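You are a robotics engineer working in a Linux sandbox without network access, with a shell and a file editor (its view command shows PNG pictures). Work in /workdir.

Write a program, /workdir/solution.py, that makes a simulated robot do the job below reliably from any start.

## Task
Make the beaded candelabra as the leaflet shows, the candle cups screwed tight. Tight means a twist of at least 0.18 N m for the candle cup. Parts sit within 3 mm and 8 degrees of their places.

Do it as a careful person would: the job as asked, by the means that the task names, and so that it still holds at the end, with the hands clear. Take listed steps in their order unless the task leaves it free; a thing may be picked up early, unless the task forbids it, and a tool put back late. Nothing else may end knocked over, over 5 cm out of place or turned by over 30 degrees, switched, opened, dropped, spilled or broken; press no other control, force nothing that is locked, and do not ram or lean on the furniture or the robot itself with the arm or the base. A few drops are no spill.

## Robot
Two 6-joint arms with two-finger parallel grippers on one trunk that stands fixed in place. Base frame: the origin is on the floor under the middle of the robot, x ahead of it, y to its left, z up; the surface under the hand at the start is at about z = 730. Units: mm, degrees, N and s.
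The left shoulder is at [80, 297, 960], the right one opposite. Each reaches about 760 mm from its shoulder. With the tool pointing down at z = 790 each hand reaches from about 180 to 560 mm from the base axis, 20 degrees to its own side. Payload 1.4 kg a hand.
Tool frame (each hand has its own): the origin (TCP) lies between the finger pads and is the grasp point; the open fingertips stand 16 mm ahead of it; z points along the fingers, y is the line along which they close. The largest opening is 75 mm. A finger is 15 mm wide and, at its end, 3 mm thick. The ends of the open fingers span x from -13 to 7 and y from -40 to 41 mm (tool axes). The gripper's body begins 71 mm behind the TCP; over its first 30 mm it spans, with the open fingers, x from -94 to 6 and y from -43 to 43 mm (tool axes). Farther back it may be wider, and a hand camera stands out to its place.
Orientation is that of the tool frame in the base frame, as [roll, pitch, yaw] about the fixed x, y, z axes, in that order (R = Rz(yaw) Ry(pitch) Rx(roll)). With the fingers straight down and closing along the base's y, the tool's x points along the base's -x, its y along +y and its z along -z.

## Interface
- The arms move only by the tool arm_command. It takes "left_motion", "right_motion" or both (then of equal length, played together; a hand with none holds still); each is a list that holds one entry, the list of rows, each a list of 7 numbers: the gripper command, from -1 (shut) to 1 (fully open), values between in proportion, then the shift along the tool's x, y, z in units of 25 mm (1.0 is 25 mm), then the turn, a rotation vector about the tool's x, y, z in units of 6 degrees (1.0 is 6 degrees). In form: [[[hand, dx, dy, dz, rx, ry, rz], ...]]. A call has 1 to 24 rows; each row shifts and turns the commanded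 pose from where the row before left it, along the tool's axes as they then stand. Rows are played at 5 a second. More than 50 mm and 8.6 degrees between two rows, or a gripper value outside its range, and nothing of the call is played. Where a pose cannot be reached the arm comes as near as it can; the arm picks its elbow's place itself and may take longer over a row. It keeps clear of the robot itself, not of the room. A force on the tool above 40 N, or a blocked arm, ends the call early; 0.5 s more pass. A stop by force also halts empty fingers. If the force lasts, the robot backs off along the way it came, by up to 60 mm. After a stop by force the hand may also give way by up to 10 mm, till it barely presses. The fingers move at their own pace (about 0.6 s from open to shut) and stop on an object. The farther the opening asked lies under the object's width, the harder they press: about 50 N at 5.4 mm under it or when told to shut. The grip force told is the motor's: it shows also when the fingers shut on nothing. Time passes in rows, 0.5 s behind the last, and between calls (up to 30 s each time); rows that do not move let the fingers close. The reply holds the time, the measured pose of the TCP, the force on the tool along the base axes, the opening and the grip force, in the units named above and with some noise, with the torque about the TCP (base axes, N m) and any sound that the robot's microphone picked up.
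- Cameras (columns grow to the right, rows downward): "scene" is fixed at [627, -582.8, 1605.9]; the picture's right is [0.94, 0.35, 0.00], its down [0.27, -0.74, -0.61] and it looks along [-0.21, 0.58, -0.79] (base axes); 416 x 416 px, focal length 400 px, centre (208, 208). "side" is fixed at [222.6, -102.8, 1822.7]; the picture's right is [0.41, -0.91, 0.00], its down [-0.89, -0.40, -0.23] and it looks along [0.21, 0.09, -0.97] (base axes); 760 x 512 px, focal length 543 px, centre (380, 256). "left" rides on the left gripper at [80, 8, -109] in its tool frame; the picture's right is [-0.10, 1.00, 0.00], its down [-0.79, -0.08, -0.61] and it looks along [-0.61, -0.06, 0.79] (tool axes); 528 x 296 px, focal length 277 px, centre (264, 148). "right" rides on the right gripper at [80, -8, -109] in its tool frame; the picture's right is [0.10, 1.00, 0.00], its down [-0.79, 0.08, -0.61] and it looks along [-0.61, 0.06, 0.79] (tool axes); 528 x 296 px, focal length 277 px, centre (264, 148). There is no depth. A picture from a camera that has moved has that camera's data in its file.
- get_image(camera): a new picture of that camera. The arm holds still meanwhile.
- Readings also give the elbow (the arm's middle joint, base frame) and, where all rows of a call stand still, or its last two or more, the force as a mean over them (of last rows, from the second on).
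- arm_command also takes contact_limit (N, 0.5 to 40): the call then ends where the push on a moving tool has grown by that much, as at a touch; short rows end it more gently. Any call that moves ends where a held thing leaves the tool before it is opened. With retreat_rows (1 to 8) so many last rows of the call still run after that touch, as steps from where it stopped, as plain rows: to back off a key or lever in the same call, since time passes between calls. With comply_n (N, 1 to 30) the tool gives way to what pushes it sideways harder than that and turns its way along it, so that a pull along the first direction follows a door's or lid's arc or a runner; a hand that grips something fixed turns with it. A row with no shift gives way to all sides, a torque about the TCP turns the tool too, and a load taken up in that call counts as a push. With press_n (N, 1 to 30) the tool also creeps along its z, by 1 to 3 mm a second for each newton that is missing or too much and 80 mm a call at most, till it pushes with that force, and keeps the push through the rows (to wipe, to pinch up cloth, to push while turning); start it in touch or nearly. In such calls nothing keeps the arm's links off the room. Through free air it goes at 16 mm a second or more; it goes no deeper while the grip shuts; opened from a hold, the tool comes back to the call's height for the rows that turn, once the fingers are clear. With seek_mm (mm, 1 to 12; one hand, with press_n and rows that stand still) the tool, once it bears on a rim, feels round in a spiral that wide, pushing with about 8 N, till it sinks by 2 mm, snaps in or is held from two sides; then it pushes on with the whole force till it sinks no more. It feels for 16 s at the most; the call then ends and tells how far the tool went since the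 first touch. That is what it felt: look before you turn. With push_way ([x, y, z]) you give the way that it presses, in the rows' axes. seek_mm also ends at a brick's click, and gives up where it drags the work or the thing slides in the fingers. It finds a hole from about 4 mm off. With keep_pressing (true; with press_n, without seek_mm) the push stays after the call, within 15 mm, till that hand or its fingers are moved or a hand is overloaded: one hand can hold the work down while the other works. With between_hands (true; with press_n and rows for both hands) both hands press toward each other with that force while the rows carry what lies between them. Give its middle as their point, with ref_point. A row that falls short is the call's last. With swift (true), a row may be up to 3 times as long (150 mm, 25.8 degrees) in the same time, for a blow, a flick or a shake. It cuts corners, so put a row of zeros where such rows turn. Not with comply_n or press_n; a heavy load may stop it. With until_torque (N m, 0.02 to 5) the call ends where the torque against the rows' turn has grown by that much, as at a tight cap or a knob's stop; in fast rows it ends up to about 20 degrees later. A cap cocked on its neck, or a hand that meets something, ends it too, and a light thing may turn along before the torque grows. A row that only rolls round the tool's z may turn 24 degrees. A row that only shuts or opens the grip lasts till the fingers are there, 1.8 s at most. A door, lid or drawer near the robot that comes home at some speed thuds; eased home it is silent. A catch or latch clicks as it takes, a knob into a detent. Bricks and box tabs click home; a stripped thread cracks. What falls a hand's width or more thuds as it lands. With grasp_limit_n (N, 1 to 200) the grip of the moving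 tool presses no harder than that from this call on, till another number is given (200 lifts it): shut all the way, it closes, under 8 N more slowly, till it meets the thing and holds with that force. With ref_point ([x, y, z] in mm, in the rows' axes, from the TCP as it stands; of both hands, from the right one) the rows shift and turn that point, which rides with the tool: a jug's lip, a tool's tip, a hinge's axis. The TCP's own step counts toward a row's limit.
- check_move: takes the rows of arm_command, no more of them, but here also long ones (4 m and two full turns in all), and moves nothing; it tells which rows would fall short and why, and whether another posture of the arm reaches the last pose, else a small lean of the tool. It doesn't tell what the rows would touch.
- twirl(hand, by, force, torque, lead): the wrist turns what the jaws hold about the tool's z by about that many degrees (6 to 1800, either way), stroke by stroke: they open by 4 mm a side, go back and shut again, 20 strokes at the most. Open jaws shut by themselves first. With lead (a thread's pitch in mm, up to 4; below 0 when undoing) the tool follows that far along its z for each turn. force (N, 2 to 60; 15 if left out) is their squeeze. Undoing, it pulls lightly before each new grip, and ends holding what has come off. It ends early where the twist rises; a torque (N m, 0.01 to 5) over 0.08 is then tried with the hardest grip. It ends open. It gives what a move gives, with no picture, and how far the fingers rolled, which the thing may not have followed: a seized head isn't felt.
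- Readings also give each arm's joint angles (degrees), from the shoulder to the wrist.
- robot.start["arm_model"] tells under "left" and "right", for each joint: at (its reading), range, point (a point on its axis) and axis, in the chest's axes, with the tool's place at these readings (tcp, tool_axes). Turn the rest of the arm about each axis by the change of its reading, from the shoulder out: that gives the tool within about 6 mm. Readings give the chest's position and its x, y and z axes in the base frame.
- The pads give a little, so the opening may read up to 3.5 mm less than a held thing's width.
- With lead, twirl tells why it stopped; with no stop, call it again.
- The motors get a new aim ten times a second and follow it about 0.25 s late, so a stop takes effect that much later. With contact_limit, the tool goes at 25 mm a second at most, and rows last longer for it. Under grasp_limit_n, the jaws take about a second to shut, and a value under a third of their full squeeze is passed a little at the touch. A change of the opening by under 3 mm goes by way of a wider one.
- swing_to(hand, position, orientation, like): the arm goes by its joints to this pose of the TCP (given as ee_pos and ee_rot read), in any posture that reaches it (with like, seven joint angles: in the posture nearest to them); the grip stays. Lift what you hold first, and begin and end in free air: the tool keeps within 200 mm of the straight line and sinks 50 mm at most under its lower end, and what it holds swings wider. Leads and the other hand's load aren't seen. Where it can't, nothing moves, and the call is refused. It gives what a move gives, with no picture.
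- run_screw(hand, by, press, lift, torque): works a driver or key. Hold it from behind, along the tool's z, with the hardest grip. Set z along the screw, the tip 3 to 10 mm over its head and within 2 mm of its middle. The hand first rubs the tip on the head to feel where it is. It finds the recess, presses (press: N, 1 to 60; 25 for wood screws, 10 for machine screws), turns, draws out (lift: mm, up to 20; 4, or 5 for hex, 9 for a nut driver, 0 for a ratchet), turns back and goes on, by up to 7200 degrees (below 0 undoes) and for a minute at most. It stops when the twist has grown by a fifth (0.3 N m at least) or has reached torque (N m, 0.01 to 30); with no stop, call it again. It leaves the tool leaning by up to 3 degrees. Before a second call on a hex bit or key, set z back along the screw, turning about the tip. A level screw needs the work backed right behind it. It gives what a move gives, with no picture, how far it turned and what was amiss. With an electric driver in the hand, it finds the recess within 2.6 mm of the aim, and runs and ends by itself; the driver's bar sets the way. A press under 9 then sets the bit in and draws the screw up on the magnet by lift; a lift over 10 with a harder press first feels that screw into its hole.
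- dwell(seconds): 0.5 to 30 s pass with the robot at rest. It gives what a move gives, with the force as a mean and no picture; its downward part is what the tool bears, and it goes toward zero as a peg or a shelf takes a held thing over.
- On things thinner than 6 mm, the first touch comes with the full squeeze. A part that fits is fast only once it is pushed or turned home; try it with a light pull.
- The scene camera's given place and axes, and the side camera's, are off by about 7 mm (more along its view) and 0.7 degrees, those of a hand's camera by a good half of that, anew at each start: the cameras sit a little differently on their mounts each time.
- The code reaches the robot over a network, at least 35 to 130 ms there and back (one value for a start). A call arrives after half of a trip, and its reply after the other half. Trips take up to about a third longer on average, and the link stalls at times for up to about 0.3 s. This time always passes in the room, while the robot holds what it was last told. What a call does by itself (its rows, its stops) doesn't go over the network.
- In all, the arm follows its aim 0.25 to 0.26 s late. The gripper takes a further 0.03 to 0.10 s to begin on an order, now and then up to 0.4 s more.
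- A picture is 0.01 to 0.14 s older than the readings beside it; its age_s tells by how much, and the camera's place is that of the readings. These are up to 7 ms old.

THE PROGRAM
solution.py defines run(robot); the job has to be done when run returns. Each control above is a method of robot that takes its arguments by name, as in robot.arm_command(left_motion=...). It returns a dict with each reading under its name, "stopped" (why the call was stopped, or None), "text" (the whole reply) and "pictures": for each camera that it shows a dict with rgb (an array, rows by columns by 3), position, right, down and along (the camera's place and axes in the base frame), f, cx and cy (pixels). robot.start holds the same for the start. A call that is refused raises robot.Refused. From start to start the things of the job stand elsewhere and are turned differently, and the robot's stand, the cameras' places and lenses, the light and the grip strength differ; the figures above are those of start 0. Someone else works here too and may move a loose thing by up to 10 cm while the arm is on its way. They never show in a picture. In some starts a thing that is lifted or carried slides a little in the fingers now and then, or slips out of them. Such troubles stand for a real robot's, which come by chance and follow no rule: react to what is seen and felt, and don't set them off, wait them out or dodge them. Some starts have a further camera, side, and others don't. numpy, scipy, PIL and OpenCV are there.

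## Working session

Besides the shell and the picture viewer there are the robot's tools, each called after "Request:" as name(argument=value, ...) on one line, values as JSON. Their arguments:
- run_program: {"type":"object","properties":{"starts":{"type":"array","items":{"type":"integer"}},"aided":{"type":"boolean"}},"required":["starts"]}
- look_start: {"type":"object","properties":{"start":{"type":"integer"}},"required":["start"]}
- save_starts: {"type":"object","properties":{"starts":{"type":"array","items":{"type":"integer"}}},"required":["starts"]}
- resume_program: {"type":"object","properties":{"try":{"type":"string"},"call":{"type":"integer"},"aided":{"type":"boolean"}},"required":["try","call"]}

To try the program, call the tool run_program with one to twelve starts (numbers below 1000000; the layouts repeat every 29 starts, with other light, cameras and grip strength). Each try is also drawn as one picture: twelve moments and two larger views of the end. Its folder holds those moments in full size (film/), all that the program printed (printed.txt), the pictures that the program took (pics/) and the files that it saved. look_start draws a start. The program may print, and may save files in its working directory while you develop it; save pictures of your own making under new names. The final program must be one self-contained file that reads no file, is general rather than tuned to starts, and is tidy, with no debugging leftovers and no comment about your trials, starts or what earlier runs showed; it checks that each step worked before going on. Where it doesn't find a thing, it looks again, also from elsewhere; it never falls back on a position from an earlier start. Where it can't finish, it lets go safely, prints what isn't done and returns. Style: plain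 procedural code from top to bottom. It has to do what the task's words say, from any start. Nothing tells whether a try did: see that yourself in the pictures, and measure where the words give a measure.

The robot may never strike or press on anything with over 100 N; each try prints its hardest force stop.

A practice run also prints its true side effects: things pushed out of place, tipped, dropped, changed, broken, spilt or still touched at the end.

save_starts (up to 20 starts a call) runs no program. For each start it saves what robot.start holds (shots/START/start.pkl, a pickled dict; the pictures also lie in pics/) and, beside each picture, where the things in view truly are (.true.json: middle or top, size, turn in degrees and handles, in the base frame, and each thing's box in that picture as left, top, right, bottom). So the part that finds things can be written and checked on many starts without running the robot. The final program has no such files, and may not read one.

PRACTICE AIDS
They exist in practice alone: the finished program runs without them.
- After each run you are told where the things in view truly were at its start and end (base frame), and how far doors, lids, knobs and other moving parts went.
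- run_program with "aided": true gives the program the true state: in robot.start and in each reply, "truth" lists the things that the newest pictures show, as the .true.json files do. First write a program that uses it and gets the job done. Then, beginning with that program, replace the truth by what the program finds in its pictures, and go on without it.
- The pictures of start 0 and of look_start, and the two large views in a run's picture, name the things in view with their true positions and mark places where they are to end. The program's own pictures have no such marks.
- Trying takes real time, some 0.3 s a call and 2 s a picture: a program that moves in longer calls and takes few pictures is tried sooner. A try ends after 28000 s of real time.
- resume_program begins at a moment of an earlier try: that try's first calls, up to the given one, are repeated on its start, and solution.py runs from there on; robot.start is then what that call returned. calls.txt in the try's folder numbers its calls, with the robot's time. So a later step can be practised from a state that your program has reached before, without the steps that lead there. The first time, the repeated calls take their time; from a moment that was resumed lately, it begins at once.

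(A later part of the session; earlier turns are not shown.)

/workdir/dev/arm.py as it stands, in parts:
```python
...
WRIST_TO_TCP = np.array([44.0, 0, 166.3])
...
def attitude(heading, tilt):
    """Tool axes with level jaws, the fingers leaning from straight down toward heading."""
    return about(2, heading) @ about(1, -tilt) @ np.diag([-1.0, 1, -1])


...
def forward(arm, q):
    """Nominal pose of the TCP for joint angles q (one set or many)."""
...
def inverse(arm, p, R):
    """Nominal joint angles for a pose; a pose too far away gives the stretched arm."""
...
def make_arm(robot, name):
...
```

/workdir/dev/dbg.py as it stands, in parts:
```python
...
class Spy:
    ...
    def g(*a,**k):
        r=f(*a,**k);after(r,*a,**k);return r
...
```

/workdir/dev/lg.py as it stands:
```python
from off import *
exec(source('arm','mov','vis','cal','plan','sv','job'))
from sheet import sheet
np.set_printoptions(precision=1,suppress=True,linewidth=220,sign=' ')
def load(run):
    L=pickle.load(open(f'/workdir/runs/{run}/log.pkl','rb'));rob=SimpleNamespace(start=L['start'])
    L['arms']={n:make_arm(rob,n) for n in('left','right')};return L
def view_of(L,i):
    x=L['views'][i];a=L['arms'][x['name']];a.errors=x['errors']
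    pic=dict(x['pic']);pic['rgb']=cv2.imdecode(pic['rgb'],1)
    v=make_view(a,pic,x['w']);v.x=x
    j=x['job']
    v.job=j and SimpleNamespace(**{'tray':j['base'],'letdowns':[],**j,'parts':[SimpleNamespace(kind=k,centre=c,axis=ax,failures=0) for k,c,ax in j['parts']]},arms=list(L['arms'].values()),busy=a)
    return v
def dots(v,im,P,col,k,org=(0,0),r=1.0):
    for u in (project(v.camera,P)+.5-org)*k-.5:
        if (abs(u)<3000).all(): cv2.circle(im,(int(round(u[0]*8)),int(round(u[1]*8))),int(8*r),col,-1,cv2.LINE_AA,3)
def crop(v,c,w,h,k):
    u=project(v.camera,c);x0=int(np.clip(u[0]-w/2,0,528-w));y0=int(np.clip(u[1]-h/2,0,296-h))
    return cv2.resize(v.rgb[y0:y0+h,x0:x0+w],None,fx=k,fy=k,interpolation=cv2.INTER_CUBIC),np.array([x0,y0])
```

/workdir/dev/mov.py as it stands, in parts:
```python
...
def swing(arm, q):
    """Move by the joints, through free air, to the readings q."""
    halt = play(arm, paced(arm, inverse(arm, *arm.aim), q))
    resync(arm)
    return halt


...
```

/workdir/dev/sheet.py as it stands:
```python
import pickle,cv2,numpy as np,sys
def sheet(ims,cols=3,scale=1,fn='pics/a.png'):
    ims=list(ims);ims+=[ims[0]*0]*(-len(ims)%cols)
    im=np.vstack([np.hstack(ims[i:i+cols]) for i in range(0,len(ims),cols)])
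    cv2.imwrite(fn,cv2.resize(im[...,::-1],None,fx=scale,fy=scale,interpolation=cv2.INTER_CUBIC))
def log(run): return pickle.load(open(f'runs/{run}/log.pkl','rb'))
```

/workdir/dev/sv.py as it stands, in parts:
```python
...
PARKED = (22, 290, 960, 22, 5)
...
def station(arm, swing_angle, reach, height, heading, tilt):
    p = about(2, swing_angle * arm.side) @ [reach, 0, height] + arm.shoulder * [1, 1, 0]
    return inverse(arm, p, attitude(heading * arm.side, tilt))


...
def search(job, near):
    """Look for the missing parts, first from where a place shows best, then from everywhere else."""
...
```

```bash
cd /workdir; grep -v TEXT runs/023_start110/out.txt | grep -n -E "PLAN cup|stop|take|PUT|SEARCH|FIT cup|look|RAKE" | sed -n '/PLAN cup/,$p' | cut -c1-230 | head -90
```

```text
157: 548.9 #399 PLAN cup (1,) left [ 364.2   31.6  747.5] h-41 t38 lift 0 cost 0.3 onto -30
158: 551.6 #401  look v90 1.01 moved [-1.4 -0.8 -0.2] axis [ 0.  0.  1.] 
160: 559.5 #407  take [ 6.7 -0.  11.1] w 25.7 [(26.7, 7.0), (25.7, 49.0)]
161: 561.9 #409   stop travel<thread stopped in row 3 (left hand): the held thing left the tool; the commanded pose is now the measu p [ 404.    27.2  886. ] F [1.8, -1.2, -0.6] w 0.0
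162: 572.6 #418 SEARCHED [ 404.    27.2  739. ] {} [('cup', array([ 641.2, -254. ,  748.1]), array([ 0.,  0.,  1.]), 0.92)]
163: 572.6 #418 PLAN cup (1,) right [ 534.9 -204.9  756.8] h11 t38 lift 0 cost 0.3 onto 22
164: 575.9 #420  look v95 1.15 moved [ 0.5  2.4 -0.4] axis [ 0.  0.  1.] 
166: 584.6 #426  take [  5.9   0.   11.7] w 26.4 [(27.1, 10.7), (26.4, 48.6)]
169: 597.5 #435   stop feel_for_tip<thread stopped in row 3 (right hand): the force on the tool changed by as much as was asked; the comma p [ 526.7   22.7  855.2] F [-2.3, -1.3, 0.8] w 26.4
201: 791.1 #528   stop turn_cup<screw stopped in row 21 (left hand): the torque grew by the amount asked; the commanded pose is now t p [ 526.5   23.1  849. ] F [1.9, -0.6, 2.1] w 26.1
206: 815.8 #549   stop turn_cup<screw stopped in row 3 (left hand): the torque grew by the amount asked; the commanded pose is now th p [ 527.6   20.3  849.1] F [-3.8, 3.0, -0.7] w 26.4
213: 828.8 #561 == FIT cup 1 True cpu 39
214: 828.8 #561 PLAN cup (-1,) right [ 621.9 -250.2  756.7] h-7 t32 lift 0 cost 0.8 onto 19
215: 835.4 #564  look v117 1.10 moved [ 1.4  0.6 -0.2] axis [ 0.  0.  1.] 
217: 843.3 #570  take [  5.3   0.   10.4] w 26.1 [(26.7, 11.5), (26.1, 48.3)]
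220: 854.4 #578   stop feel_for_tip<thread stopped in row 3 (right hand): the force on the tool changed by as much as was asked; the comma p [ 527.7 -133.   853.3] F [-0.3, -0.7, 1.1] w 26.1
254:1004.4 #660   stop turn_cup<screw stopped in row 4 (right hand): the torque grew by the amount asked; the commanded pose is now t p [ 530.5 -141.1  850.2] F [-1.7, -0.6, 0.0] w 25.7
261:1021.2 #676 == FIT cup -1 True cpu 45
262:1021.2 #676 PLAN cup (0,) right [ 641.2 -254.   748.1] h5 t32 lift 0 cost 0.2 onto 27
263:1025.3 #679  look v136 None
264:1046.0 #696 SEARCHED [ 641.2 -254.   748.1] {} [('cup', array([ 331.6,   41.8,  743. ]), array([-1. ,  0.3,  0. ]), 0.57)]
265:1046.0 #696  take None []
266:1046.0 #696 PLAN cup (0,) None
267:1046.0 #696 PLAN cup () left [ 331.6   41.8  743. ] h345 t47 lift 0 cost 2.0 onto None
268:1049.1 #697   stop travel<take out of reach p [ 318.2   33.1  796.8] F [0.2, 0.4, 1.1] w 40.6
269:1049.9 #698   stop withdraw<take out of reach p [ 318.2   33.1  796.7] F [0.0, -0.4, 0.0] w 40.6
270:1049.9 #698  take None []
271:1049.9 #698 PLAN cup (0,) None
272:1049.9 #698 PLAN cup () left [ 331.6   41.8  743. ] h345 t47 lift 0 cost 6.0 onto None
273:1051.4 #699   stop travel<take out of reach p [ 318.2   33.1  796.7] F [0.6, 0.5, -0.3] w 40.6
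274:1052.2 #700   stop withdraw<take out of reach p [ 318.2   33.1  796.7] F [0.7, -0.5, 0.2] w 40.6
275:1052.2 #700  take None []
276:1052.2 #700 PLAN cup (0,) None
277:1052.2 #700 PLAN cup () left [ 331.6   41.8  743. ] h345 t47 lift 0 cost 10.0 onto None
278:1053.6 #701   stop travel<take out of reach p [ 318.2   33.1  796.7] F [0.1, -0.4, -0.2] w 40.6
279:1054.4 #702   stop withdraw<take out of reach p [ 318.2   33.1  796.7] F [0.4, -0.2, 0.0] w 40.6
280:1054.4 #702  take None []
281:1054.4 #702 PLAN cup (0,) None
282:1054.4 #702 PLAN cup () right [ 331.6   41.8  743. ] h435 t32 lift 0 cost 21.6 onto None
283:1054.4 #702 RAKE None
284:1061.2 #705  look v145 None
285:1081.6 #723 SEARCHED [ 331.6   41.8  743. ] {} [('cup', array([ 332.5,   40. ,  743. ]), array([-1. ,  0.3,  0. ]), 0.51)]
286:1081.6 #723  take None []
287:1081.6 #723 PLAN cup (0,) None
288:1081.6 #723 PLAN cup () left [ 332.5   40.   743. ] h345 t32 lift 0 cost 15.8 onto None
289:1088.7 #726  look v154 0.71 moved [-12.2   4.5   0.7] axis [ 1.  -0.3  0. ] 
290:1088.7 #726  take None []
291:1088.7 #726 PLAN cup (0,) None
292:1088.7 #726 PLAN cup () right [ 320.3   44.6  743.7] h-15 t-33 lift 0 cost 11.6 onto None
293:1097.4 #730  look v155 0.88 moved [13.6 -4.  -0.4] axis [-1.   0.3  0. ] 
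294:1097.4 #730  take None []
295:1097.4 #730 PLAN cup (0,) None
296:1097.4 #730 PLAN cup () right [ 333.9   40.5  743.3] h435 t43 lift 0 cost 16.0 onto None
297:1103.2 #733  look v156 0.81 moved [-0.7 -0.2 -3.3] axis [-1.  0.  0.] 
299:1113.6 #741  take [-1.9 -0.   8. ] w 21.8 [(22.4, 10.3), (21.8, 47.7)]
301:1113.6 #742 PUT (array([343.2, -10.9, 742.6]), 76, array([-1., -0.,  0.]))
303:1119.0 #746   stop sink<put_down stopped in row 6 (right hand): the force on the tool changed by as much as was asked; the comma p [341.8 -10.4 744. ] F [1.1, -0.1, -0.3] w 21.8
304:1121.4 #748 PLAN cup (0,) None
305:1121.4 #748 PLAN cup () right [ 349.3    1.9  743. ] h1 t47 lift 0 cost 2.5 onto None
306:1125.8 #750   stop travel<take out of reach p [324.3  -1.5 790.3] F [-0.4, -0.5, -0.5] w 40.9
307:1126.7 #751   stop withdraw<take out of reach p [324.3  -1.4 790.3] F [0.0, -1.9, 0.5] w 40.9
308:1126.7 #751  take None []
309:1126.7 #751 PLAN cup (0,) None
310:1126.7 #751 PLAN cup () right [ 349.3    1.9  743. ] h1 t47 lift 0 cost 6.5 onto None
311:1128.0 #752   stop travel<take out of reach p [324.3  -1.4 790.3] F [-0.1, -1.0, 0.7] w 40.9
312:1128.9 #753   stop withdraw<take out of reach p [324.3  -1.4 790.3] F [0.6, -0.8, 0.2] w 40.9
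313:1128.9 #753  take None []
314:1128.9 #753 PLAN cup (0,) None
315:1128.9 #753 PLAN cup () right [ 349.3    1.9  743. ] h1 t47 lift 0 cost 10.5 onto None
316:1128.9 #753 RAKE None
317:1130.2 #754   stop travel<take out of reach p [324.3  -1.4 790.3] F [0.3, -1.9, 0.0] w 40.9
318:1131.0 #755   stop withdraw<take out of reach p [324.3  -1.3 790.3] F [0.0, 0.1, 0.6] w 40.9
319:1131.0 #755  take None []
320:1131.0 #755 PLAN cup (0,) None
321:1131.0 #755 PLAN cup () left [ 349.3    1.9  743. ] h-89 t38 lift 0 cost 22.4 onto None
322:1138.2 #758  look v160 None
323:1147.3 #765 SEARCHED [ 349.3    1.9  743. ] {} [('cup', array([ 349.6,   10.1,  743. ]), array([-1.,  0.,  0.]), 0.68)]
324:1147.3 #765  take None []
325:1147.3 #765 PLAN cup (0,) None
326:1147.3 #765 PLAN cup () right [ 349.6   10.1  743. ] h450 t32 lift 0 cost 16.4 onto None
327:1150.8 #767  look v164 0.74 moved [-1.5  0.  -0.5] axis [-1.  -0.3  0. ] 
329:1159.2 #775  take None [(38.0, 5.4)]
330:1159.2 #775 PLAN cup (0,) None
331:1159.2 #775 PLAN cup () right [ 348.2   10.1  742.4] h15 t47 lift 0 cost 4.0 onto None
332:1163.6 #778  look v166 0.83 moved [-3.3  3.4 -0.5] axis [ 1.   0.3  0. ] 
334:1171.9 #784  take [ 4.9 -0.   0.1] w 26.4 [(27.1, 9.5), (26.4, 50.2)]
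336:1171.9 #785 PUT (array([ 329.3,   12.1,  746.6]), 108, array([ 0. , -0.1, -1. ]))
339:1177.2 #789 PUT (array([ 356.6,    1.7,  759.2]), 46, array([ 0.3,  0.7, -0.6]))
341:1187.3 #795 PLAN cup (0,) None
342:1187.3 #795 PLAN cup () left [349.1  -1.6 751.6] h337 t38 lift 0 cost 16.6 onto None
```

```bash
cd /workdir/dev; cat > w51.py <<'EOF'
from lg import *
import glob,re
for run in sorted(sum((glob.glob(f'/workdir/runs/{r}_*') for r in sys.argv[1:]),[])):
    run=run.split('/')[-1]
    try: L=load(run)
    except Exception as e: continue
    for c in L['calls']:
        if c['stop'] and 'reach' in c['stop'] and c['goal'] is not None:
            a=L['arms'][c['name']];p,R=forward(a,c['q']);g=forward(a,c['goal'])
            print(run,c['who'][:18],c['name'],'q',c['q'],'goal',c['goal'],'p',p,'g',g[0],'wrist',p-R@WRIST_TO_TCP)
EOF
python3 w51.py 020 022 023; grep -h "out of reach" ../runs/023_start110/out.txt | grep TEXT | head -5 | cut -c1-600
```

```text
023_start101 travel<take right q [-19.2   1.4 151.4   3.6  11.1 -24.8] goal [-18.3   1.  154.    0.2  11.3 -25.5] p [ 302.6 -369.5  797. ] g [ 299.1 -364.3  791.9] wrist [ 269.4 -372.8  965.8]
023_start106 open_jaws<screw left q [ -9.6  43.2  74.6  48.6 -28.   63.1] goal [ -9.7  43.6  74.7  48.6 -29.6  64.2] p [ 528.   176.5  853.8] g [ 527.   171.9  851.5] wrist [  516.3   222.7  1019.1]
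023_start107 travel<views_from left q [-34.4  49.2  52.3  85.7   2.2   5.4] goal [-32.   31.3  68.4  74.3  -0.    0. ] p [ 394.4   83.4  909.6] g [ 390.7   93.3  960. ] wrist [  441.5    38.3  1068.8]
023_start110 travel<take left q [-54.9  19.7 137.8 -15.3  27.  -32.2] goal [-55.2  18.7 144.5 -23.1  27.4 -30.6] p [ 318.4   27.9  798.2] g [ 307.3   42.9  790.1] wrist [ 234.7   51.8  946.5]
023_start110 withdraw<take left q [-54.8  19.7 137.8 -15.3  27.  -32.1] goal [-56.8  11.7 138.3  -6.9  28.2 -34. ] p [ 318.4   27.9  798.2] g [ 303.7   31.6  828.5] wrist [ 234.7   52.   946.5]
023_start110 travel<take left q [-54.8  19.7 137.8 -15.3  27.  -32.1] goal [-55.2  18.7 144.5 -23.1  27.4 -30.6] p [ 318.4   27.9  798.2] g [ 307.3   42.9  790.1] wrist [ 234.7   52.   946.5]
023_start110 withdraw<take left q [-54.8  19.7 137.8 -15.3  27.  -32.1] goal [-56.7  11.7 138.4  -7.   28.1 -33.9] p [ 318.4   27.9  798.2] g [ 303.8   31.7  828.5] wrist [ 234.7   52.   946.5]
023_start110 travel<take left q [-54.8  19.7 137.8 -15.3  27.  -32.1] goal [-55.2  18.7 144.5 -23.1  27.4 -30.6] p [ 318.4   27.9  798.2] g [ 307.3   42.9  790.1] wrist [ 234.7   52.   946.5]
023_start110 withdraw<take left q [-54.8  19.7 137.8 -15.3  27.  -32.1] goal [-56.7  11.7 138.4  -7.   28.1 -33.9] p [ 318.4   27.9  798.2] g [ 303.8   31.7  828.5] wrist [ 234.7   52.   946.5]
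023_start110 travel<take right q [ 58.5  26.3 125.7  -2.6 -33.   44.6] goal [ 60.3  27.7 125.1  -2.4 -37.8  50.2] p [ 321.4    2.9  793.9] g [ 321.3    5.8  792.5] wrist [238.9  -8.  944.5]
023_start110 withdraw<take right q [ 58.5  26.4 125.7  -2.5 -33.   44.7] goal [ 60.5  19.9 125.9   5.  -34.   46.8] p [ 321.4    3.   793.9] g [ 306.5    1.   824.3] wrist [238.9  -7.9 944.5]
023_start110 travel<take right q [ 58.5  26.4 125.7  -2.5 -33.   44.7] goal [ 60.3  27.7 125.1  -2.4 -37.8  50.2] p [ 321.4    3.   793.9] g [ 321.3    5.8  792.5] wrist [238.9  -7.9 944.5]
023_start110 withdraw<take right q [ 58.5  26.4 125.7  -2.5 -33.   44.7] goal [ 60.5  19.9 125.8   5.  -34.   46.8] p [ 321.4    3.   793.9] g [ 306.5    1.1  824.3] wrist [238.9  -7.9 944.5]
023_start110 travel<take right q [ 58.5  26.4 125.7  -2.5 -33.   44.7] goal [ 60.3  27.7 125.1  -2.4 -37.8  50.2] p [ 321.4    3.   793.9] g [ 321.3    5.8  792.5] wrist [238.9  -7.9 944.5]
023_start110 withdraw<take right q [ 58.5  26.4 125.7  -2.5 -33.   44.7] goal [ 60.5  19.9 125.8   5.  -34.   46.8] p [ 321.4    3.1  793.9] g [ 306.5    1.1  824.3] wrist [238.9  -7.8 944.5]
```

```bash
cd /workdir/dev; cp -r . /tmp/v17 2>/dev/null; mkdir -p old/v17; cp *.py old/v17/; cat > x6.py <<'EOF'
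def experiment(robot):
    real=robot.robot;arm=make_arm(robot,'left');other=make_arm(robot,'right')
    swing(other,station(other,*PARKED))
    swing(arm,station(arm,-28,360,880,-25,32))
    out=[]
    for y in (-120,-60,0,60,120,180,240,300,370):
        for tilt in (26,38,47,56):
            for z in (750,795):
                for h in (0,-40):
                    R=attitude(h,tilt);P=[arm.aim]+[(np.array([420.-7*k,y,z]),R) for k in range(24)]
                    rows=[[1.0,*map(float,s/25),*map(float,t/6)] for s,t in map(gap_between,P,P[1:])]
                    try: txt=real.check_move(left_motion=[rows])['text']
                    except Exception as e: txt='ERR '+str(e)
                    out.append((y,tilt,z,h,txt))
    pickle.dump(out,open('chk.pkl','wb'));print(out[20][-1][:1500])
EOF
python3 mk.py dbg x6
```

```text
1937 lines
```

Request:
run_program(starts=[110])

```text
start 110: the program ran to its end; ended at 20 s after 146 calls; force stops 0; side effects: none; picture: runs/024_start110/film.png
truly, at the start (base frame, mm): blue round bead middle [338.0, -176.0, 740.0], turned -79.0 degrees; white disc bead middle [642.0, -195.0, 745.0], turned 10.0 degrees; orange barrel bead middle [635.0, 5.0, 751.0], turned -31.0 degrees; drip dish middle [469.0, 321.0, 735.0], turned -118.0 degrees; green large round bead middle [626.0, -104.0, 752.0], turned -68.0 degrees; white disc bead middle [538.0, 159.0, 745.0], turned -178.0 degrees; red lantern bead middle [437.0, -175.0, 749.0], turned 145.0 degrees; orange barrel bead middle [463.0, -36.0, 751.0], turned 151.0 degrees; red lantern bead middle [445.0, -274.0, 749.0], turned 141.0 degrees; blue round bead middle [352.0, -113.0, 740.0], turned -57.0 degrees; drip dish middle [609.0, 166.0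, 744.0], turned -156.0 degrees; blue round bead middle [566.0, -374.0, 740.0], turned 151.0 degrees; white disc bead middle [443.0, 209.0, 745.0], turned -130.0 degrees; orange barrel bead middle [553.0, -289.0, 751.0], turned 102.0 degrees; drip dish middle [493.0, -404.0, 735.0], turned -122.0 degrees; candle cup middle [623.0, -249.0, 757.0], turned 142.0 degrees
truly, at the end (base frame, mm): blue round bead middle [338.0, -176.0, 740.0], turned -79.0 degrees; white disc bead middle [642.0, -195.0, 745.0], turned 10.0 degrees; orange barrel bead middle [635.0, 5.0, 751.0], turned -31.0 degrees; drip dish middle [469.0, 321.0, 735.0], turned -118.0 degrees; green large round bead middle [626.0, -104.0, 752.0], turned -68.0 degrees; white disc bead middle [538.0, 159.0, 745.0], turned -178.0 degrees; red lantern bead middle [437.0, -175.0, 749.0], turned 145.0 degrees; orange barrel bead middle [463.0, -36.0, 751.0], turned 151.0 degrees; red lantern bead middle [445.0, -274.0, 749.0], turned 141.0 degrees; blue round bead middle [352.0, -113.0, 740.0], turned -57.0 degrees; drip dish middle [609.0, 166.0, 744.0], turned -156.0 degrees; blue round bead middle [566.0, -374.0, 740.0], turned 151.0 degrees; white disc bead middle [443.0, 209.0, 745.0], turned -130.0 degrees; orange barrel bead middle [553.0, -289.0, 751.0], turned 102.0 degrees; drip dish middle [493.0, -404.0, 735.0], turned -122.0 degrees; candle cup middle [623.0, -249.0, 757.0], turned 142.0 degrees
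left hand would fall short: row 17, 18, 19, 20, 21, 22, 23, 24 (row 17: the arm would meet the robot's body; short by 8.0 mm and 0.0 degrees; no clear posture reaches the last pose from here)
end 4.4 None
```

```bash
cd /workdir/dev; cat > w52.py <<'EOF'
from lg import *
import re
arm=load('023_start110')['arms']['left']
for y,tilt,z,h,txt in pickle.load(open('/workdir/runs/024_start110/chk.pkl','rb')):
    m=re.search(r'\(row (\d+): ([^;]*);',txt)
    if not m: print(y,tilt,z,h,'all ok',txt[:50]);continue
    k=int(m[1])-2;R=attitude(h,tilt);p=np.array([420.-7*(k-1),y,z])
    print(y,tilt,z,h,'x',p[0],'wrist',p-R@WRIST_TO_TCP,'q',inverse(arm,p,R),m[2][:45])
EOF
python3 w52.py
```

```text
-120 26 750 0 x 315.0 wrist [ 281.6 -120.   918.8] q [-62.2  55.1  77.   35.   22.8 -59.6] the arm would meet the robot's body
-120 26 750 -40 x 280.0 wrist [254.4 -98.6 918.8] q [-64.   47.   94.2  14.7  10.3 -21.8] the arm would meet the robot's body
-120 26 795 0 x 315.0 wrist [ 281.6 -120.   963.8] q [-62.2  50.5  74.7  42.   22.8 -59.6] the arm would meet the robot's body
-120 26 795 -40 x 280.0 wrist [254.4 -98.6 963.8] q [-64.   41.5  92.3  22.2  10.3 -21.8] the arm would meet the robot's body
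-120 38 750 0 x 322.0 wrist [ 254.3 -120.   908.1] q [-65.2  52.9  84.8  24.1  34.  -59.6] the arm would meet the robot's body
-120 38 750 -40 x 287.0 wrist [235.1 -76.5 908.1] q [-65.1  43.1 107.6  -6.   15.1 -20.2] the arm would meet the robot's body
-120 38 795 0 x 329.0 wrist [ 261.3 -120.   953.1] q [-64.4  48.1  82.3  31.   33.7 -58.7] the arm would meet the robot's body
-120 38 795 -40 x 287.0 wrist [235.1 -76.5 953.1] q [-65.1  36.4 106.4   1.9  15.1 -20.2] the arm would meet the robot's body
-120 47 750 0 x 308.0 wrist [ 216.4 -120.   895.6] q [-69.6  51.5  91.4  16.5  43.3 -61.4] the arm would meet the robot's body
-120 47 750 -40 x 273.0 wrist [202.8 -61.1 895.6] q [-68.4  41.5 117.8 -22.7  20.4 -20.3] the arm would meet the robot's body
-120 47 795 0 x 329.0 wrist [ 237.4 -120.   940.6] q [-67.1  46.8  88.5  22.1  42.4 -58.2] the arm would meet the robot's body
-120 47 795 -40 x 294.0 wrist [223.8 -61.1 940.6] q [-65.6  34.9 115.2 -14.2  18.4 -18.1] the arm would meet the robot's body
-120 56 750 0 x 301.0 wrist [ 187.7 -120.   879.5] q [-73.1  52.   95.7   9.   52.5 -61.5] the arm would meet the robot's body
-120 56 750 -40 x 280.0 wrist [193.2 -47.2 879.5] q [-69.   43.6 124.  -40.   23.7 -17.2] the arm would meet the robot's body
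-120 56 795 0 x 329.0 wrist [ 215.7 -120.   924.5] q [-69.7  46.6  93.9  12.2  51.  -56.5] the arm would meet the robot's body
-120 56 795 -40 x 294.0 wrist [207.2 -47.2 924.5] q [-67.   35.4 123.2 -31.4  22.1 -15.9] the arm would meet the robot's body
-60 26 750 0 x 315.0 wrist [281.6 -60.  918.8] q [-58.4  45.   97.1  23.6  21.9 -55.6] the arm would meet the robot's body
-60 26 750 -40 x 280.0 wrist [254.4 -38.6 918.8] q [-60.1  38.4 111.2   5.8   8.7 -18.2] the arm would meet the robot's body
-60 26 795 0 x 315.0 wrist [281.6 -60.  963.8] q [-58.4  39.4  95.1  31.2  21.9 -55.6] the arm would meet the robot's body
-60 26 795 -40 x 280.0 wrist [254.4 -38.6 963.8] q [-60.1  31.8 109.3  14.2   8.7 -18.2] the arm would meet the robot's body
-60 38 750 0 x 322.0 wrist [254.3 -60.  908.1] q [-61.6  43.3 104.2  12.1  32.8 -55.6] the arm would meet the robot's body
-60 38 750 -40 x 287.0 wrist [235.1 -16.5 908.1] q [-61.   35.6 123.2 -14.9  12.8 -16.9] the arm would meet the robot's body
-60 38 795 0 x 329.0 wrist [261.3 -60.  953.1] q [-60.8  37.6 101.8  19.7  32.5 -54.6] the arm would meet the robot's body
-60 38 795 -40 x 287.0 wrist [235.1 -16.5 953.1] q [-61.   27.6 122.   -5.7  12.8 -16.9] the arm would meet the robot's body
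-60 47 750 0 x 308.0 wrist [216.4 -60.  895.6] q [-66.5  42.5 110.4   3.9  42.1 -57.5] the arm would meet the robot's body
-60 47 750 -40 x 273.0 wrist [202.8  -1.1 895.6] q [-64.6  35.2 132.9 -32.3  17.7 -17.4] the arm would meet the robot's body
-60 47 795 0 x 329.0 wrist [237.4 -60.  940.6] q [-63.8  36.8 107.6  10.3  41.  -54.2] the arm would meet the robot's body
-60 47 795 -40 x 294.0 wrist [223.8  -1.1 940.6] q [-61.5  27.  130.1 -22.   15.5 -15. ] the arm would meet the robot's body
-60 56 750 0 x 301.0 wrist [187.7 -60.  879.5] q [-70.5  43.7 114.5  -4.5  51.4 -57.6] the arm would meet the robot's body
-60 56 750 -40 x 273.0 wrist [ 186.2   12.8  879.5] q [-66.3  38.6 139.1 -50.7  21.5 -15.4] the arm would meet the robot's body
-60 56 795 0 x 329.0 wrist [215.7 -60.  924.5] q [-66.6  37.3 112.6  -0.4  49.5 -52.3] the arm would meet the robot's body
-60 56 795 -40 x 294.0 wrist [ 207.2   12.8  924.5] q [-62.9  28.6 137.6 -40.   18.8 -13.3] the arm would meet the robot's body
0 26 750 0 x 315.0 wrist [ 281.6    0.   918.8] q [-53.5  36.7 113.2  13.9  20.6 -50.6] the arm would meet the robot's body
0 26 750 -40 x 280.0 wrist [ 254.4   21.4  918.8] q [-55.1  30.9 125.6  -1.7   6.6 -13.6] the arm would meet the robot's body
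0 26 795 0 x 315.0 wrist [ 281.6    0.   963.8] q [-53.5  30.1 111.2  22.6  20.6 -50.6] the arm would meet the robot's body
0 26 795 -40 x 280.0 wrist [ 254.4   21.4  963.8] q [-55.1  23.1 123.6   8.    6.6 -13.6] the arm would meet the robot's body
0 38 750 0 x 322.0 wrist [ 254.3    0.   908.1] q [-57.1  35.5 120.3   1.2  31.1 -50.6] the arm would meet the robot's body
0 38 750 -40 x 287.0 wrist [ 235.1   43.5  908.1] q [-55.7  29.2 136.9 -23.    9.6 -12.5] the arm would meet the robot's body
0 38 795 0 x 329.0 wrist [ 261.3    0.   953.1] q [-56.1  28.6 117.9  10.1  30.7 -49.6] the arm would meet the robot's body
0 38 795 -40 x 294.0 wrist [ 242.1   43.5  953.1] q [-54.6  20.1 134.5 -11.7   8.9 -11.6] the arm would meet the robot's body
0 47 750 0 x 301.0 wrist [ 209.4    0.   895.6] q [-63.5  34.8 127.3  -7.6  40.9 -53.9] the arm would meet the robot's body
0 47 750 -40 x 273.0 wrist [ 202.8   58.9  895.6] q [-59.4  30.1 146.3 -41.8  14.  -13.5] the arm would meet the robot's body
0 47 795 0 x 329.0 wrist [ 237.4    0.   940.6] q [-59.4  28.1 123.7  -0.4  39.  -49.1] the arm would meet the robot's body
0 47 795 -40 x 294.0 wrist [ 223.8   58.9  940.6] q [-55.8  19.7 143.2 -28.8  11.5 -10.9] the arm would meet the robot's body
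0 56 750 0 x 301.0 wrist [ 187.7    0.   879.5] q [-66.9  37.1 130.9 -18.1  49.7 -52.7] the arm would meet the robot's body
0 56 750 -40 x 273.0 wrist [ 186.2   72.8  879.5] q [-60.9  35.9 152.1 -62.2  17.2 -12.1] the arm would meet the robot's body
0 56 795 0 x 329.0 wrist [ 215.7    0.   924.5] q [-62.6  29.2 128.8 -12.4  47.4 -47.1] the arm would meet the robot's body
0 56 795 -40 x 294.0 wrist [ 207.2   72.8  924.5] q [-57.1  22.8 150.6 -48.1  14.1  -9.7] the arm would meet the robot's body
60 26 750 0 x 315.0 wrist [ 281.6   60.   918.8] q [-47.3  29.6 126.8   5.3  18.8 -44.2] the arm would meet the robot's body
60 26 750 -40 x 280.0 wrist [ 254.4   81.4  918.8] q [-48.3  24.3 138.   -8.1   3.6  -7.5] the arm would meet the robot's body
60 26 795 0 x 315.0 wrist [ 281.6   60.   963.8] q [-47.3  21.8 124.7  15.2  18.8 -44.2] the arm would meet the robot's body
60 26 795 -40 x 280.0 wrist [ 254.4   81.4  963.8] q [-48.3  15.  135.8   3.4   3.6  -7.5] the arm would meet the robot's body
60 38 750 0 x 322.0 wrist [ 254.3   60.   908.1] q [-51.   28.8 134.2  -9.2  28.6 -44.2] the arm would meet the robot's body
60 38 750 -40 x 287.0 wrist [ 235.1  103.5  908.1] q [-48.3  23.7 148.7 -30.2   5.1  -6.5] the arm would meet the robot's body
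60 38 795 0 x 329.0 wrist [ 261.3   60.   953.1] q [-50.   20.4 131.6   1.3  28.1 -43.2] the arm would meet the robot's body
60 38 795 -40 x 294.0 wrist [ 242.1  103.5  953.1] q [-47.2  12.5 146.1 -16.3   4.4  -5.7] the arm would meet the robot's body
60 47 750 0 x 301.0 wrist [ 209.4   60.   895.6] q [-58.1  28.6 141.8 -20.   38.4 -47.6] the arm would meet the robot's body
60 47 750 -40 x 273.0 wrist [ 202.8  118.9  895.6] q [-51.7  26.7 158.3 -51.4   8.6  -8.1] the arm would meet the robot's body
60 47 795 0 x 329.0 wrist [ 237.4   60.   940.6] q [-53.5  20.2 137.8 -10.5  36.  -42.7] the arm would meet the robot's body
60 47 795 -40 x 294.0 wrist [ 223.8  118.9  940.6] q [-47.9  12.8 154.6 -34.2   5.7  -5.4] the arm would meet the robot's body
60 56 750 0 x 301.0 wrist [ 187.7   60.   879.5] q [-62.   32.4 145.7 -32.9  47.  -46.4] the arm would meet the robot's body
60 56 750 -40 x 273.0 wrist [ 186.2  132.8  879.5] q [-52.9  36.5 163.7 -75.5  10.7  -7.3] the arm would meet the robot's body
60 56 795 0 x 329.0 wrist [ 215.7   60.   924.5] q [-57.   22.3 143.2 -24.4  44.1 -40.8] the arm would meet the robot's body
60 56 795 -40 x 294.0 wrist [ 207.2  132.8  924.5] q [-48.6  18.  162.  -55.6   7.1  -4.9] the arm would meet the robot's body
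120 26 750 0 x 315.0 wrist [ 281.6  120.   918.8] q [-39.1  23.6 138.2  -2.5  16.  -36.1] the arm would meet the robot's body
120 26 750 -40 x 280.0 wrist [ 254.4  141.4  918.8] q [-39.2  18.6 148.2 -12.8  -0.4   0.7] the arm would meet the robot's body
120 26 795 0 x 315.0 wrist [ 281.6  120.   963.8] q [-39.1  14.4 135.8   9.1  16.  -36.1] the arm would meet the robot's body
120 26 795 -40 x 280.0 wrist [ 254.4  141.4  963.8] q [-39.2   7.5 145.7   0.8  -0.4   0.7] the arm would meet the robot's body
120 38 750 0 x 322.0 wrist [ 254.3  120.   908.1] q [-42.8  23.3 146.2 -19.4  24.7 -36.1] the arm would meet the robot's body
120 38 750 -40 x 287.0 wrist [ 235.1  163.5  908.1] q [-37.9  19.4 158.5 -35.9  -1.3   1.6] the arm would meet the robot's body
120 38 795 0 x 329.0 wrist [ 261.3  120.   953.1] q [-41.8  13.  143.3  -6.5  24.2 -35.2] the arm would meet the robot's body
120 38 795 -40 x 287.0 wrist [ 235.1  163.5  953.1] q [-37.9   4.2 156.6 -18.9  -1.3   1.6] the arm would meet the robot's body
120 47 750 0 x 301.0 wrist [ 209.4  120.   895.6] q [-50.3  24.2 154.9 -33.5  34.2 -39.4] the arm would meet the robot's body
120 47 750 -40 x 273.0 wrist [ 202.8  178.9  895.6] q [-40.3  25.5 168.4 -60.9   0.2  -0.2] the arm would meet the robot's body
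120 47 795 0 x 329.0 wrist [ 237.4  120.   940.6] q [-45.4  13.2 150.1 -20.2  31.4 -34.7] the arm would meet the robot's body
120 47 795 -40 x 294.0 wrist [ 223.8  178.9  940.6] q [-36.5   6.3 163.9 -37.2  -2.6   2.4] the arm would meet the robot's body
120 56 750 0 x 301.0 wrist [ 187.7  120.   879.5] q [-54.6  30.6 159.  -50.3  42.5 -38.2] the arm would meet the robot's body
120 56 750 -40 x 280.0 wrist [ 193.2  192.8  879.5] q [-38.8  41.2 172.1 -89.3  -1.    0.7] joint 4 at its end (1 is at the shoulder)
120 56 795 0 x 329.0 wrist [ 215.7  120.   924.5] q [-49.1  16.7 156.  -36.8  38.8 -32.9] the arm would meet the robot's body
120 56 795 -40 x 294.0 wrist [ 207.2  192.8  924.5] q [-36.1  14.4 171.3 -61.7  -3.3   2.2] the arm would meet the robot's body
180 26 750 0 x 315.0 wrist [ 281.6  180.   918.8] q [-28.4  18.8 147.1  -9.2  12.  -25.9] the arm would meet the robot's body
180 26 750 -40 x 280.0 wrist [ 254.4  201.4  918.8] q [-26.9  14.  155.8 -15.2  -5.7  11.8] the arm would meet the robot's body
180 26 795 0 x 315.0 wrist [ 281.6  180.   963.8] q [-28.4   8.  144.6   4.3  12.  -25.9] the arm would meet the robot's body
180 26 795 -40 x 280.0 wrist [ 254.4  201.4  963.8] q [-26.9   0.9 152.9   0.8  -5.7  11.8] the arm would meet the robot's body
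180 38 750 0 x 322.0 wrist [ 254.3  180.   908.1] q [-31.7  19.4 155.9 -28.9  18.9 -26. ] the arm would meet the robot's body
180 38 750 -40 x 287.0 wrist [ 235.1  223.5  908.1] q [-23.6  16.  165.4 -38.3 -10.   13.1] the arm would meet the robot's body
180 38 795 0 x 329.0 wrist [ 261.3  180.   953.1] q [-30.8   6.5 152.7 -13.1  18.4 -25.2] the arm would meet the robot's body
180 38 795 -40 x 294.0 wrist [ 242.1  223.5  953.1] q [-22.8  -0.9 161.6 -17.5 -10.5  13.7] the arm would meet the robot's body
180 47 750 0 x 301.0 wrist [ 209.4  180.   895.6] q [-38.8  22.7 166.  -48.6  27.3 -28.7] the arm would meet the robot's body
180 47 750 -40 x 280.0 wrist [ 209.8  238.9  895.6] q [-22.2  25.4 173.9 -64.9 -12.9  12.4] joint 3 at its end (1 is at the shoulder)
180 47 795 0 x 329.0 wrist [ 237.4  180.   940.6] q [-34.1   7.2 160.2 -29.   24.2 -24.8] the arm would meet the robot's body
180 47 795 -40 x 294.0 wrist [ 223.8  238.9  940.6] q [-20.5   0.4 169.9 -35.6 -14.2  13.6] the arm would meet the robot's body
180 56 750 0 x 301.0 wrist [ 187.7  180.   879.5] q [-43.2  34.7 170.3 -72.2  34.6 -27.7] the arm would meet the robot's body
180 56 750 -40 x 308.0 wrist [ 221.2  252.8  879.5] q [-16.3  40.1 172.6 -86.2 -19.5  13.8] joint 3, 4 at its end (1 is at the shoulder)
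180 56 795 0 x 329.0 wrist [ 215.7  180.   924.5] q [-37.6  13.  166.8 -49.4  30.4 -23.3] the arm would meet the robot's body
180 56 795 -40 x 308.0 wrist [ 221.2  252.8  924.5] q [-16.3  11.9 174.1 -59.7 -19.5  13.8] joint 3 at its end (1 is at the shoulder)
240 26 750 0 x 315.0 wrist [ 281.6  240.   918.8] q [-15.1  15.7 153.  -13.9   6.6 -13.7] the arm would meet the robot's body
240 26 750 -40 x 280.0 wrist [ 254.4  261.4  918.8] q [-11.2  11.1 159.7 -14.  -12.2  26.3] the arm would meet the robot's body
240 26 795 0 x 315.0 wrist [ 281.6  240.   963.8] q [-15.1   3.4 150.3   1.2   6.6 -13.7] the arm would meet the robot's body
240 26 795 -40 x 280.0 wrist [ 254.4  261.4  963.8] q [-11.2  -3.2 156.4   3.6 -12.2  26.3] the arm would meet the robot's body
240 38 750 0 x 322.0 wrist [ 254.3  240.   908.1] q [-17.2  17.2 162.6 -36.5  10.5 -13.7] the arm would meet the robot's body
240 38 750 -40 x 287.0 wrist [ 235.1  283.5  908.1] q [ -5.4  13.5 167.8 -34.1 -20.5  28.6] the arm would meet the robot's body
240 38 795 0 x 329.0 wrist [ 261.3  240.   953.1] q [-16.6   1.8 159.  -17.6  10.1 -13.2] the arm would meet the robot's body
240 38 795 -40 x 294.0 wrist [ 242.1  283.5  953.1] q [ -5.2  -4.4 163.6 -11.9 -20.6  28.7] the arm would meet the robot's body
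240 47 750 0 x 301.0 wrist [ 209.4  240.   895.6] q [-21.9  25.  173.9 -63.8  15.8 -15.3] joint 3 at its end (1 is at the shoulder)
240 47 750 -40 x 287.0 wrist [ 216.8  298.9  895.6] q [ -0.4  22.  173.9 -55.5 -27.8  29.4] joint 3 at its end (1 is at the shoulder)
240 47 795 0 x 329.0 wrist [ 237.4  240.   940.6] q [-18.7   2.9 167.2 -35.6  13.6 -13. ] the arm would meet the robot's body
240 47 795 -40 x 294.0 wrist [ 223.8  298.9  940.6] q [ -0.4  -3.4 170.7 -26.9 -27.8  29.4] the arm would meet the robot's body
240 56 750 0 x 329.0 wrist [ 215.7  240.   879.5] q [-21.1  40.7 172.8 -87.6  17.3 -12.2] joint 3, 4 at its end (1 is at the shoulder)
240 56 750 -40 x 301.0 wrist [ 214.2  312.8  879.5] q [  4.7  37.3 174.7 -78.5 -35.7  29. ] joint 3 at its end (1 is at the shoulder)
240 56 795 0 x 329.0 wrist [ 215.7  240.   924.5] q [-21.1  12.1 174.5 -60.7  17.3 -12.2] joint 3 at its end (1 is at the shoulder)
240 56 795 -40 x 308.0 wrist [ 221.2  312.8  924.5] q [  4.5   7.4 174.  -48.  -35.6  28.8] joint 3 at its end (1 is at the shoulder)
300 26 750 0 x 315.0 wrist [ 281.6  300.   918.8] q [  0.   14.5 155.1 -15.7   0.    0. ] the arm would meet the robot's body
300 26 750 -40 x 280.0 wrist [ 254.4  321.4  918.8] q [  6.3  10.8 159.   -8.4 -18.5  43.2] the arm would meet the robot's body
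300 26 795 0 x 315.0 wrist [ 281.6  300.   963.8] q [   0.     1.6  152.3    0.1    0.     0. ] the arm would meet the robot's body
300 26 795 -40 x 280.0 wrist [ 254.4  321.4  963.8] q [  6.3  -3.1 155.6   8.8 -18.5  43.2] the arm would meet the robot's body
300 38 750 0 x 322.0 wrist [ 254.3  300.   908.1] q [  0.   16.6 165.  -39.6   0.    0. ] the arm would meet the robot's body
300 38 750 -40 x 287.0 wrist [ 235.1  343.5  908.1] q [ 14.   12.8 164.6 -22.1 -29.9  47.3] the arm would meet the robot's body
300 38 795 0 x 329.0 wrist [ 261.3  300.   953.1] q [  0.   -0.  161.2 -19.2   0.    0. ] the arm would meet the robot's body
300 38 795 -40 x 294.0 wrist [ 242.1  343.5  953.1] q [ 13.4  -2.8 160.4  -2.5 -29.6  46.7] the arm would meet the robot's body
300 47 750 0 x 315.0 wrist [ 223.4  300.   895.6] q [  0.   26.2 173.8 -67.    0.    0. ] joint 3 at its end (1 is at the shoulder)
300 47 750 -40 x 273.0 wrist [ 202.8  358.9  895.6] q [ 22.4  16.7 171.2 -34.4 -40.4  52.5] the arm would meet the robot's body
300 47 795 0 x 329.0 wrist [ 237.4  300.   940.6] q [  0.    1.4 169.8 -38.2   0.    0. ] the arm would meet the robot's body
300 47 795 -40 x 294.0 wrist [ 223.8  358.9  940.6] q [ 19.8  -1.7 165.3 -12.  -39.2  49.5] the arm would meet the robot's body
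300 56 750 0 x 350.0 wrist [ 236.7  300.   879.5] q [  0.   40.2 170.9 -87.    0.    0. ] joint 4 at its end (1 is at the shoulder)
300 56 750 -40 x 273.0 wrist [ 186.2  372.8  879.5] q [ 30.   26.4 173.1 -46.4 -51.2  56.9] the arm would meet the robot's body
300 56 795 0 x 343.0 wrist [ 229.7  300.   924.5] q [  0.   13.5 174.2 -63.7   0.    0. ] joint 3 at its end (1 is at the shoulder)
300 56 795 -40 x 294.0 wrist [ 207.2  372.8  924.5] q [ 26.3   3.5 169.3 -23.5 -49.4  51.9] the arm would meet the robot's body
370 26 750 0 x 315.0 wrist [ 281.6  370.   918.8] q [ 17.5  16.1 152.3 -13.3  -7.6  15.8] the arm would meet the robot's body
370 26 750 -40 all ok every row is in reach
370 26 795 0 x 315.0 wrist [ 281.6  370.   963.8] q [ 17.5   4.  149.5   1.5  -7.6  15.8] the arm would meet the robot's body
370 26 795 -40 all ok every row is in reach
370 38 750 0 x 322.0 wrist [ 254.3  370.   908.1] q [ 19.8  17.4 161.7 -35.5 -12.   15.8] the arm would meet the robot's body
370 38 750 -40 all ok every row is in reach
370 38 795 0 x 329.0 wrist [ 261.3  370.   953.1] q [ 19.2   2.4 158.2 -17.  -11.7  15.3] the arm would meet the robot's body
370 38 795 -40 all ok every row is in reach
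370 47 750 0 x 308.0 wrist [ 216.4  370.   895.6] q [ 24.1  24.3 171.5 -60.2 -17.4  17. ] the arm would meet the robot's body
370 47 750 -40 all ok every row is in reach
370 47 795 0 x 329.0 wrist [ 237.4  370.   940.6] q [ 21.5   3.5 166.3 -34.7 -15.6  15.1] the arm would meet the robot's body
370 47 795 -40 all ok every row is in reach
370 56 750 0 x 322.0 wrist [ 208.7  370.   879.5] q [ 25.2  40.5 173.3 -87.1 -20.7  14.7] joint 3, 4 at its end (1 is at the shoulder)
370 56 750 -40 x 273.0 wrist [ 186.2  442.8  879.5] q [ 48.5  25.  155.9  -3.1 -56.   87.4] the arm would meet the robot's body
370 56 795 0 x 329.0 wrist [ 215.7  370.   924.5] q [ 24.2  12.1 173.5 -59.1 -19.9  14.1] the arm would meet the robot's body
370 56 795 -40 all ok every row is in reach
```

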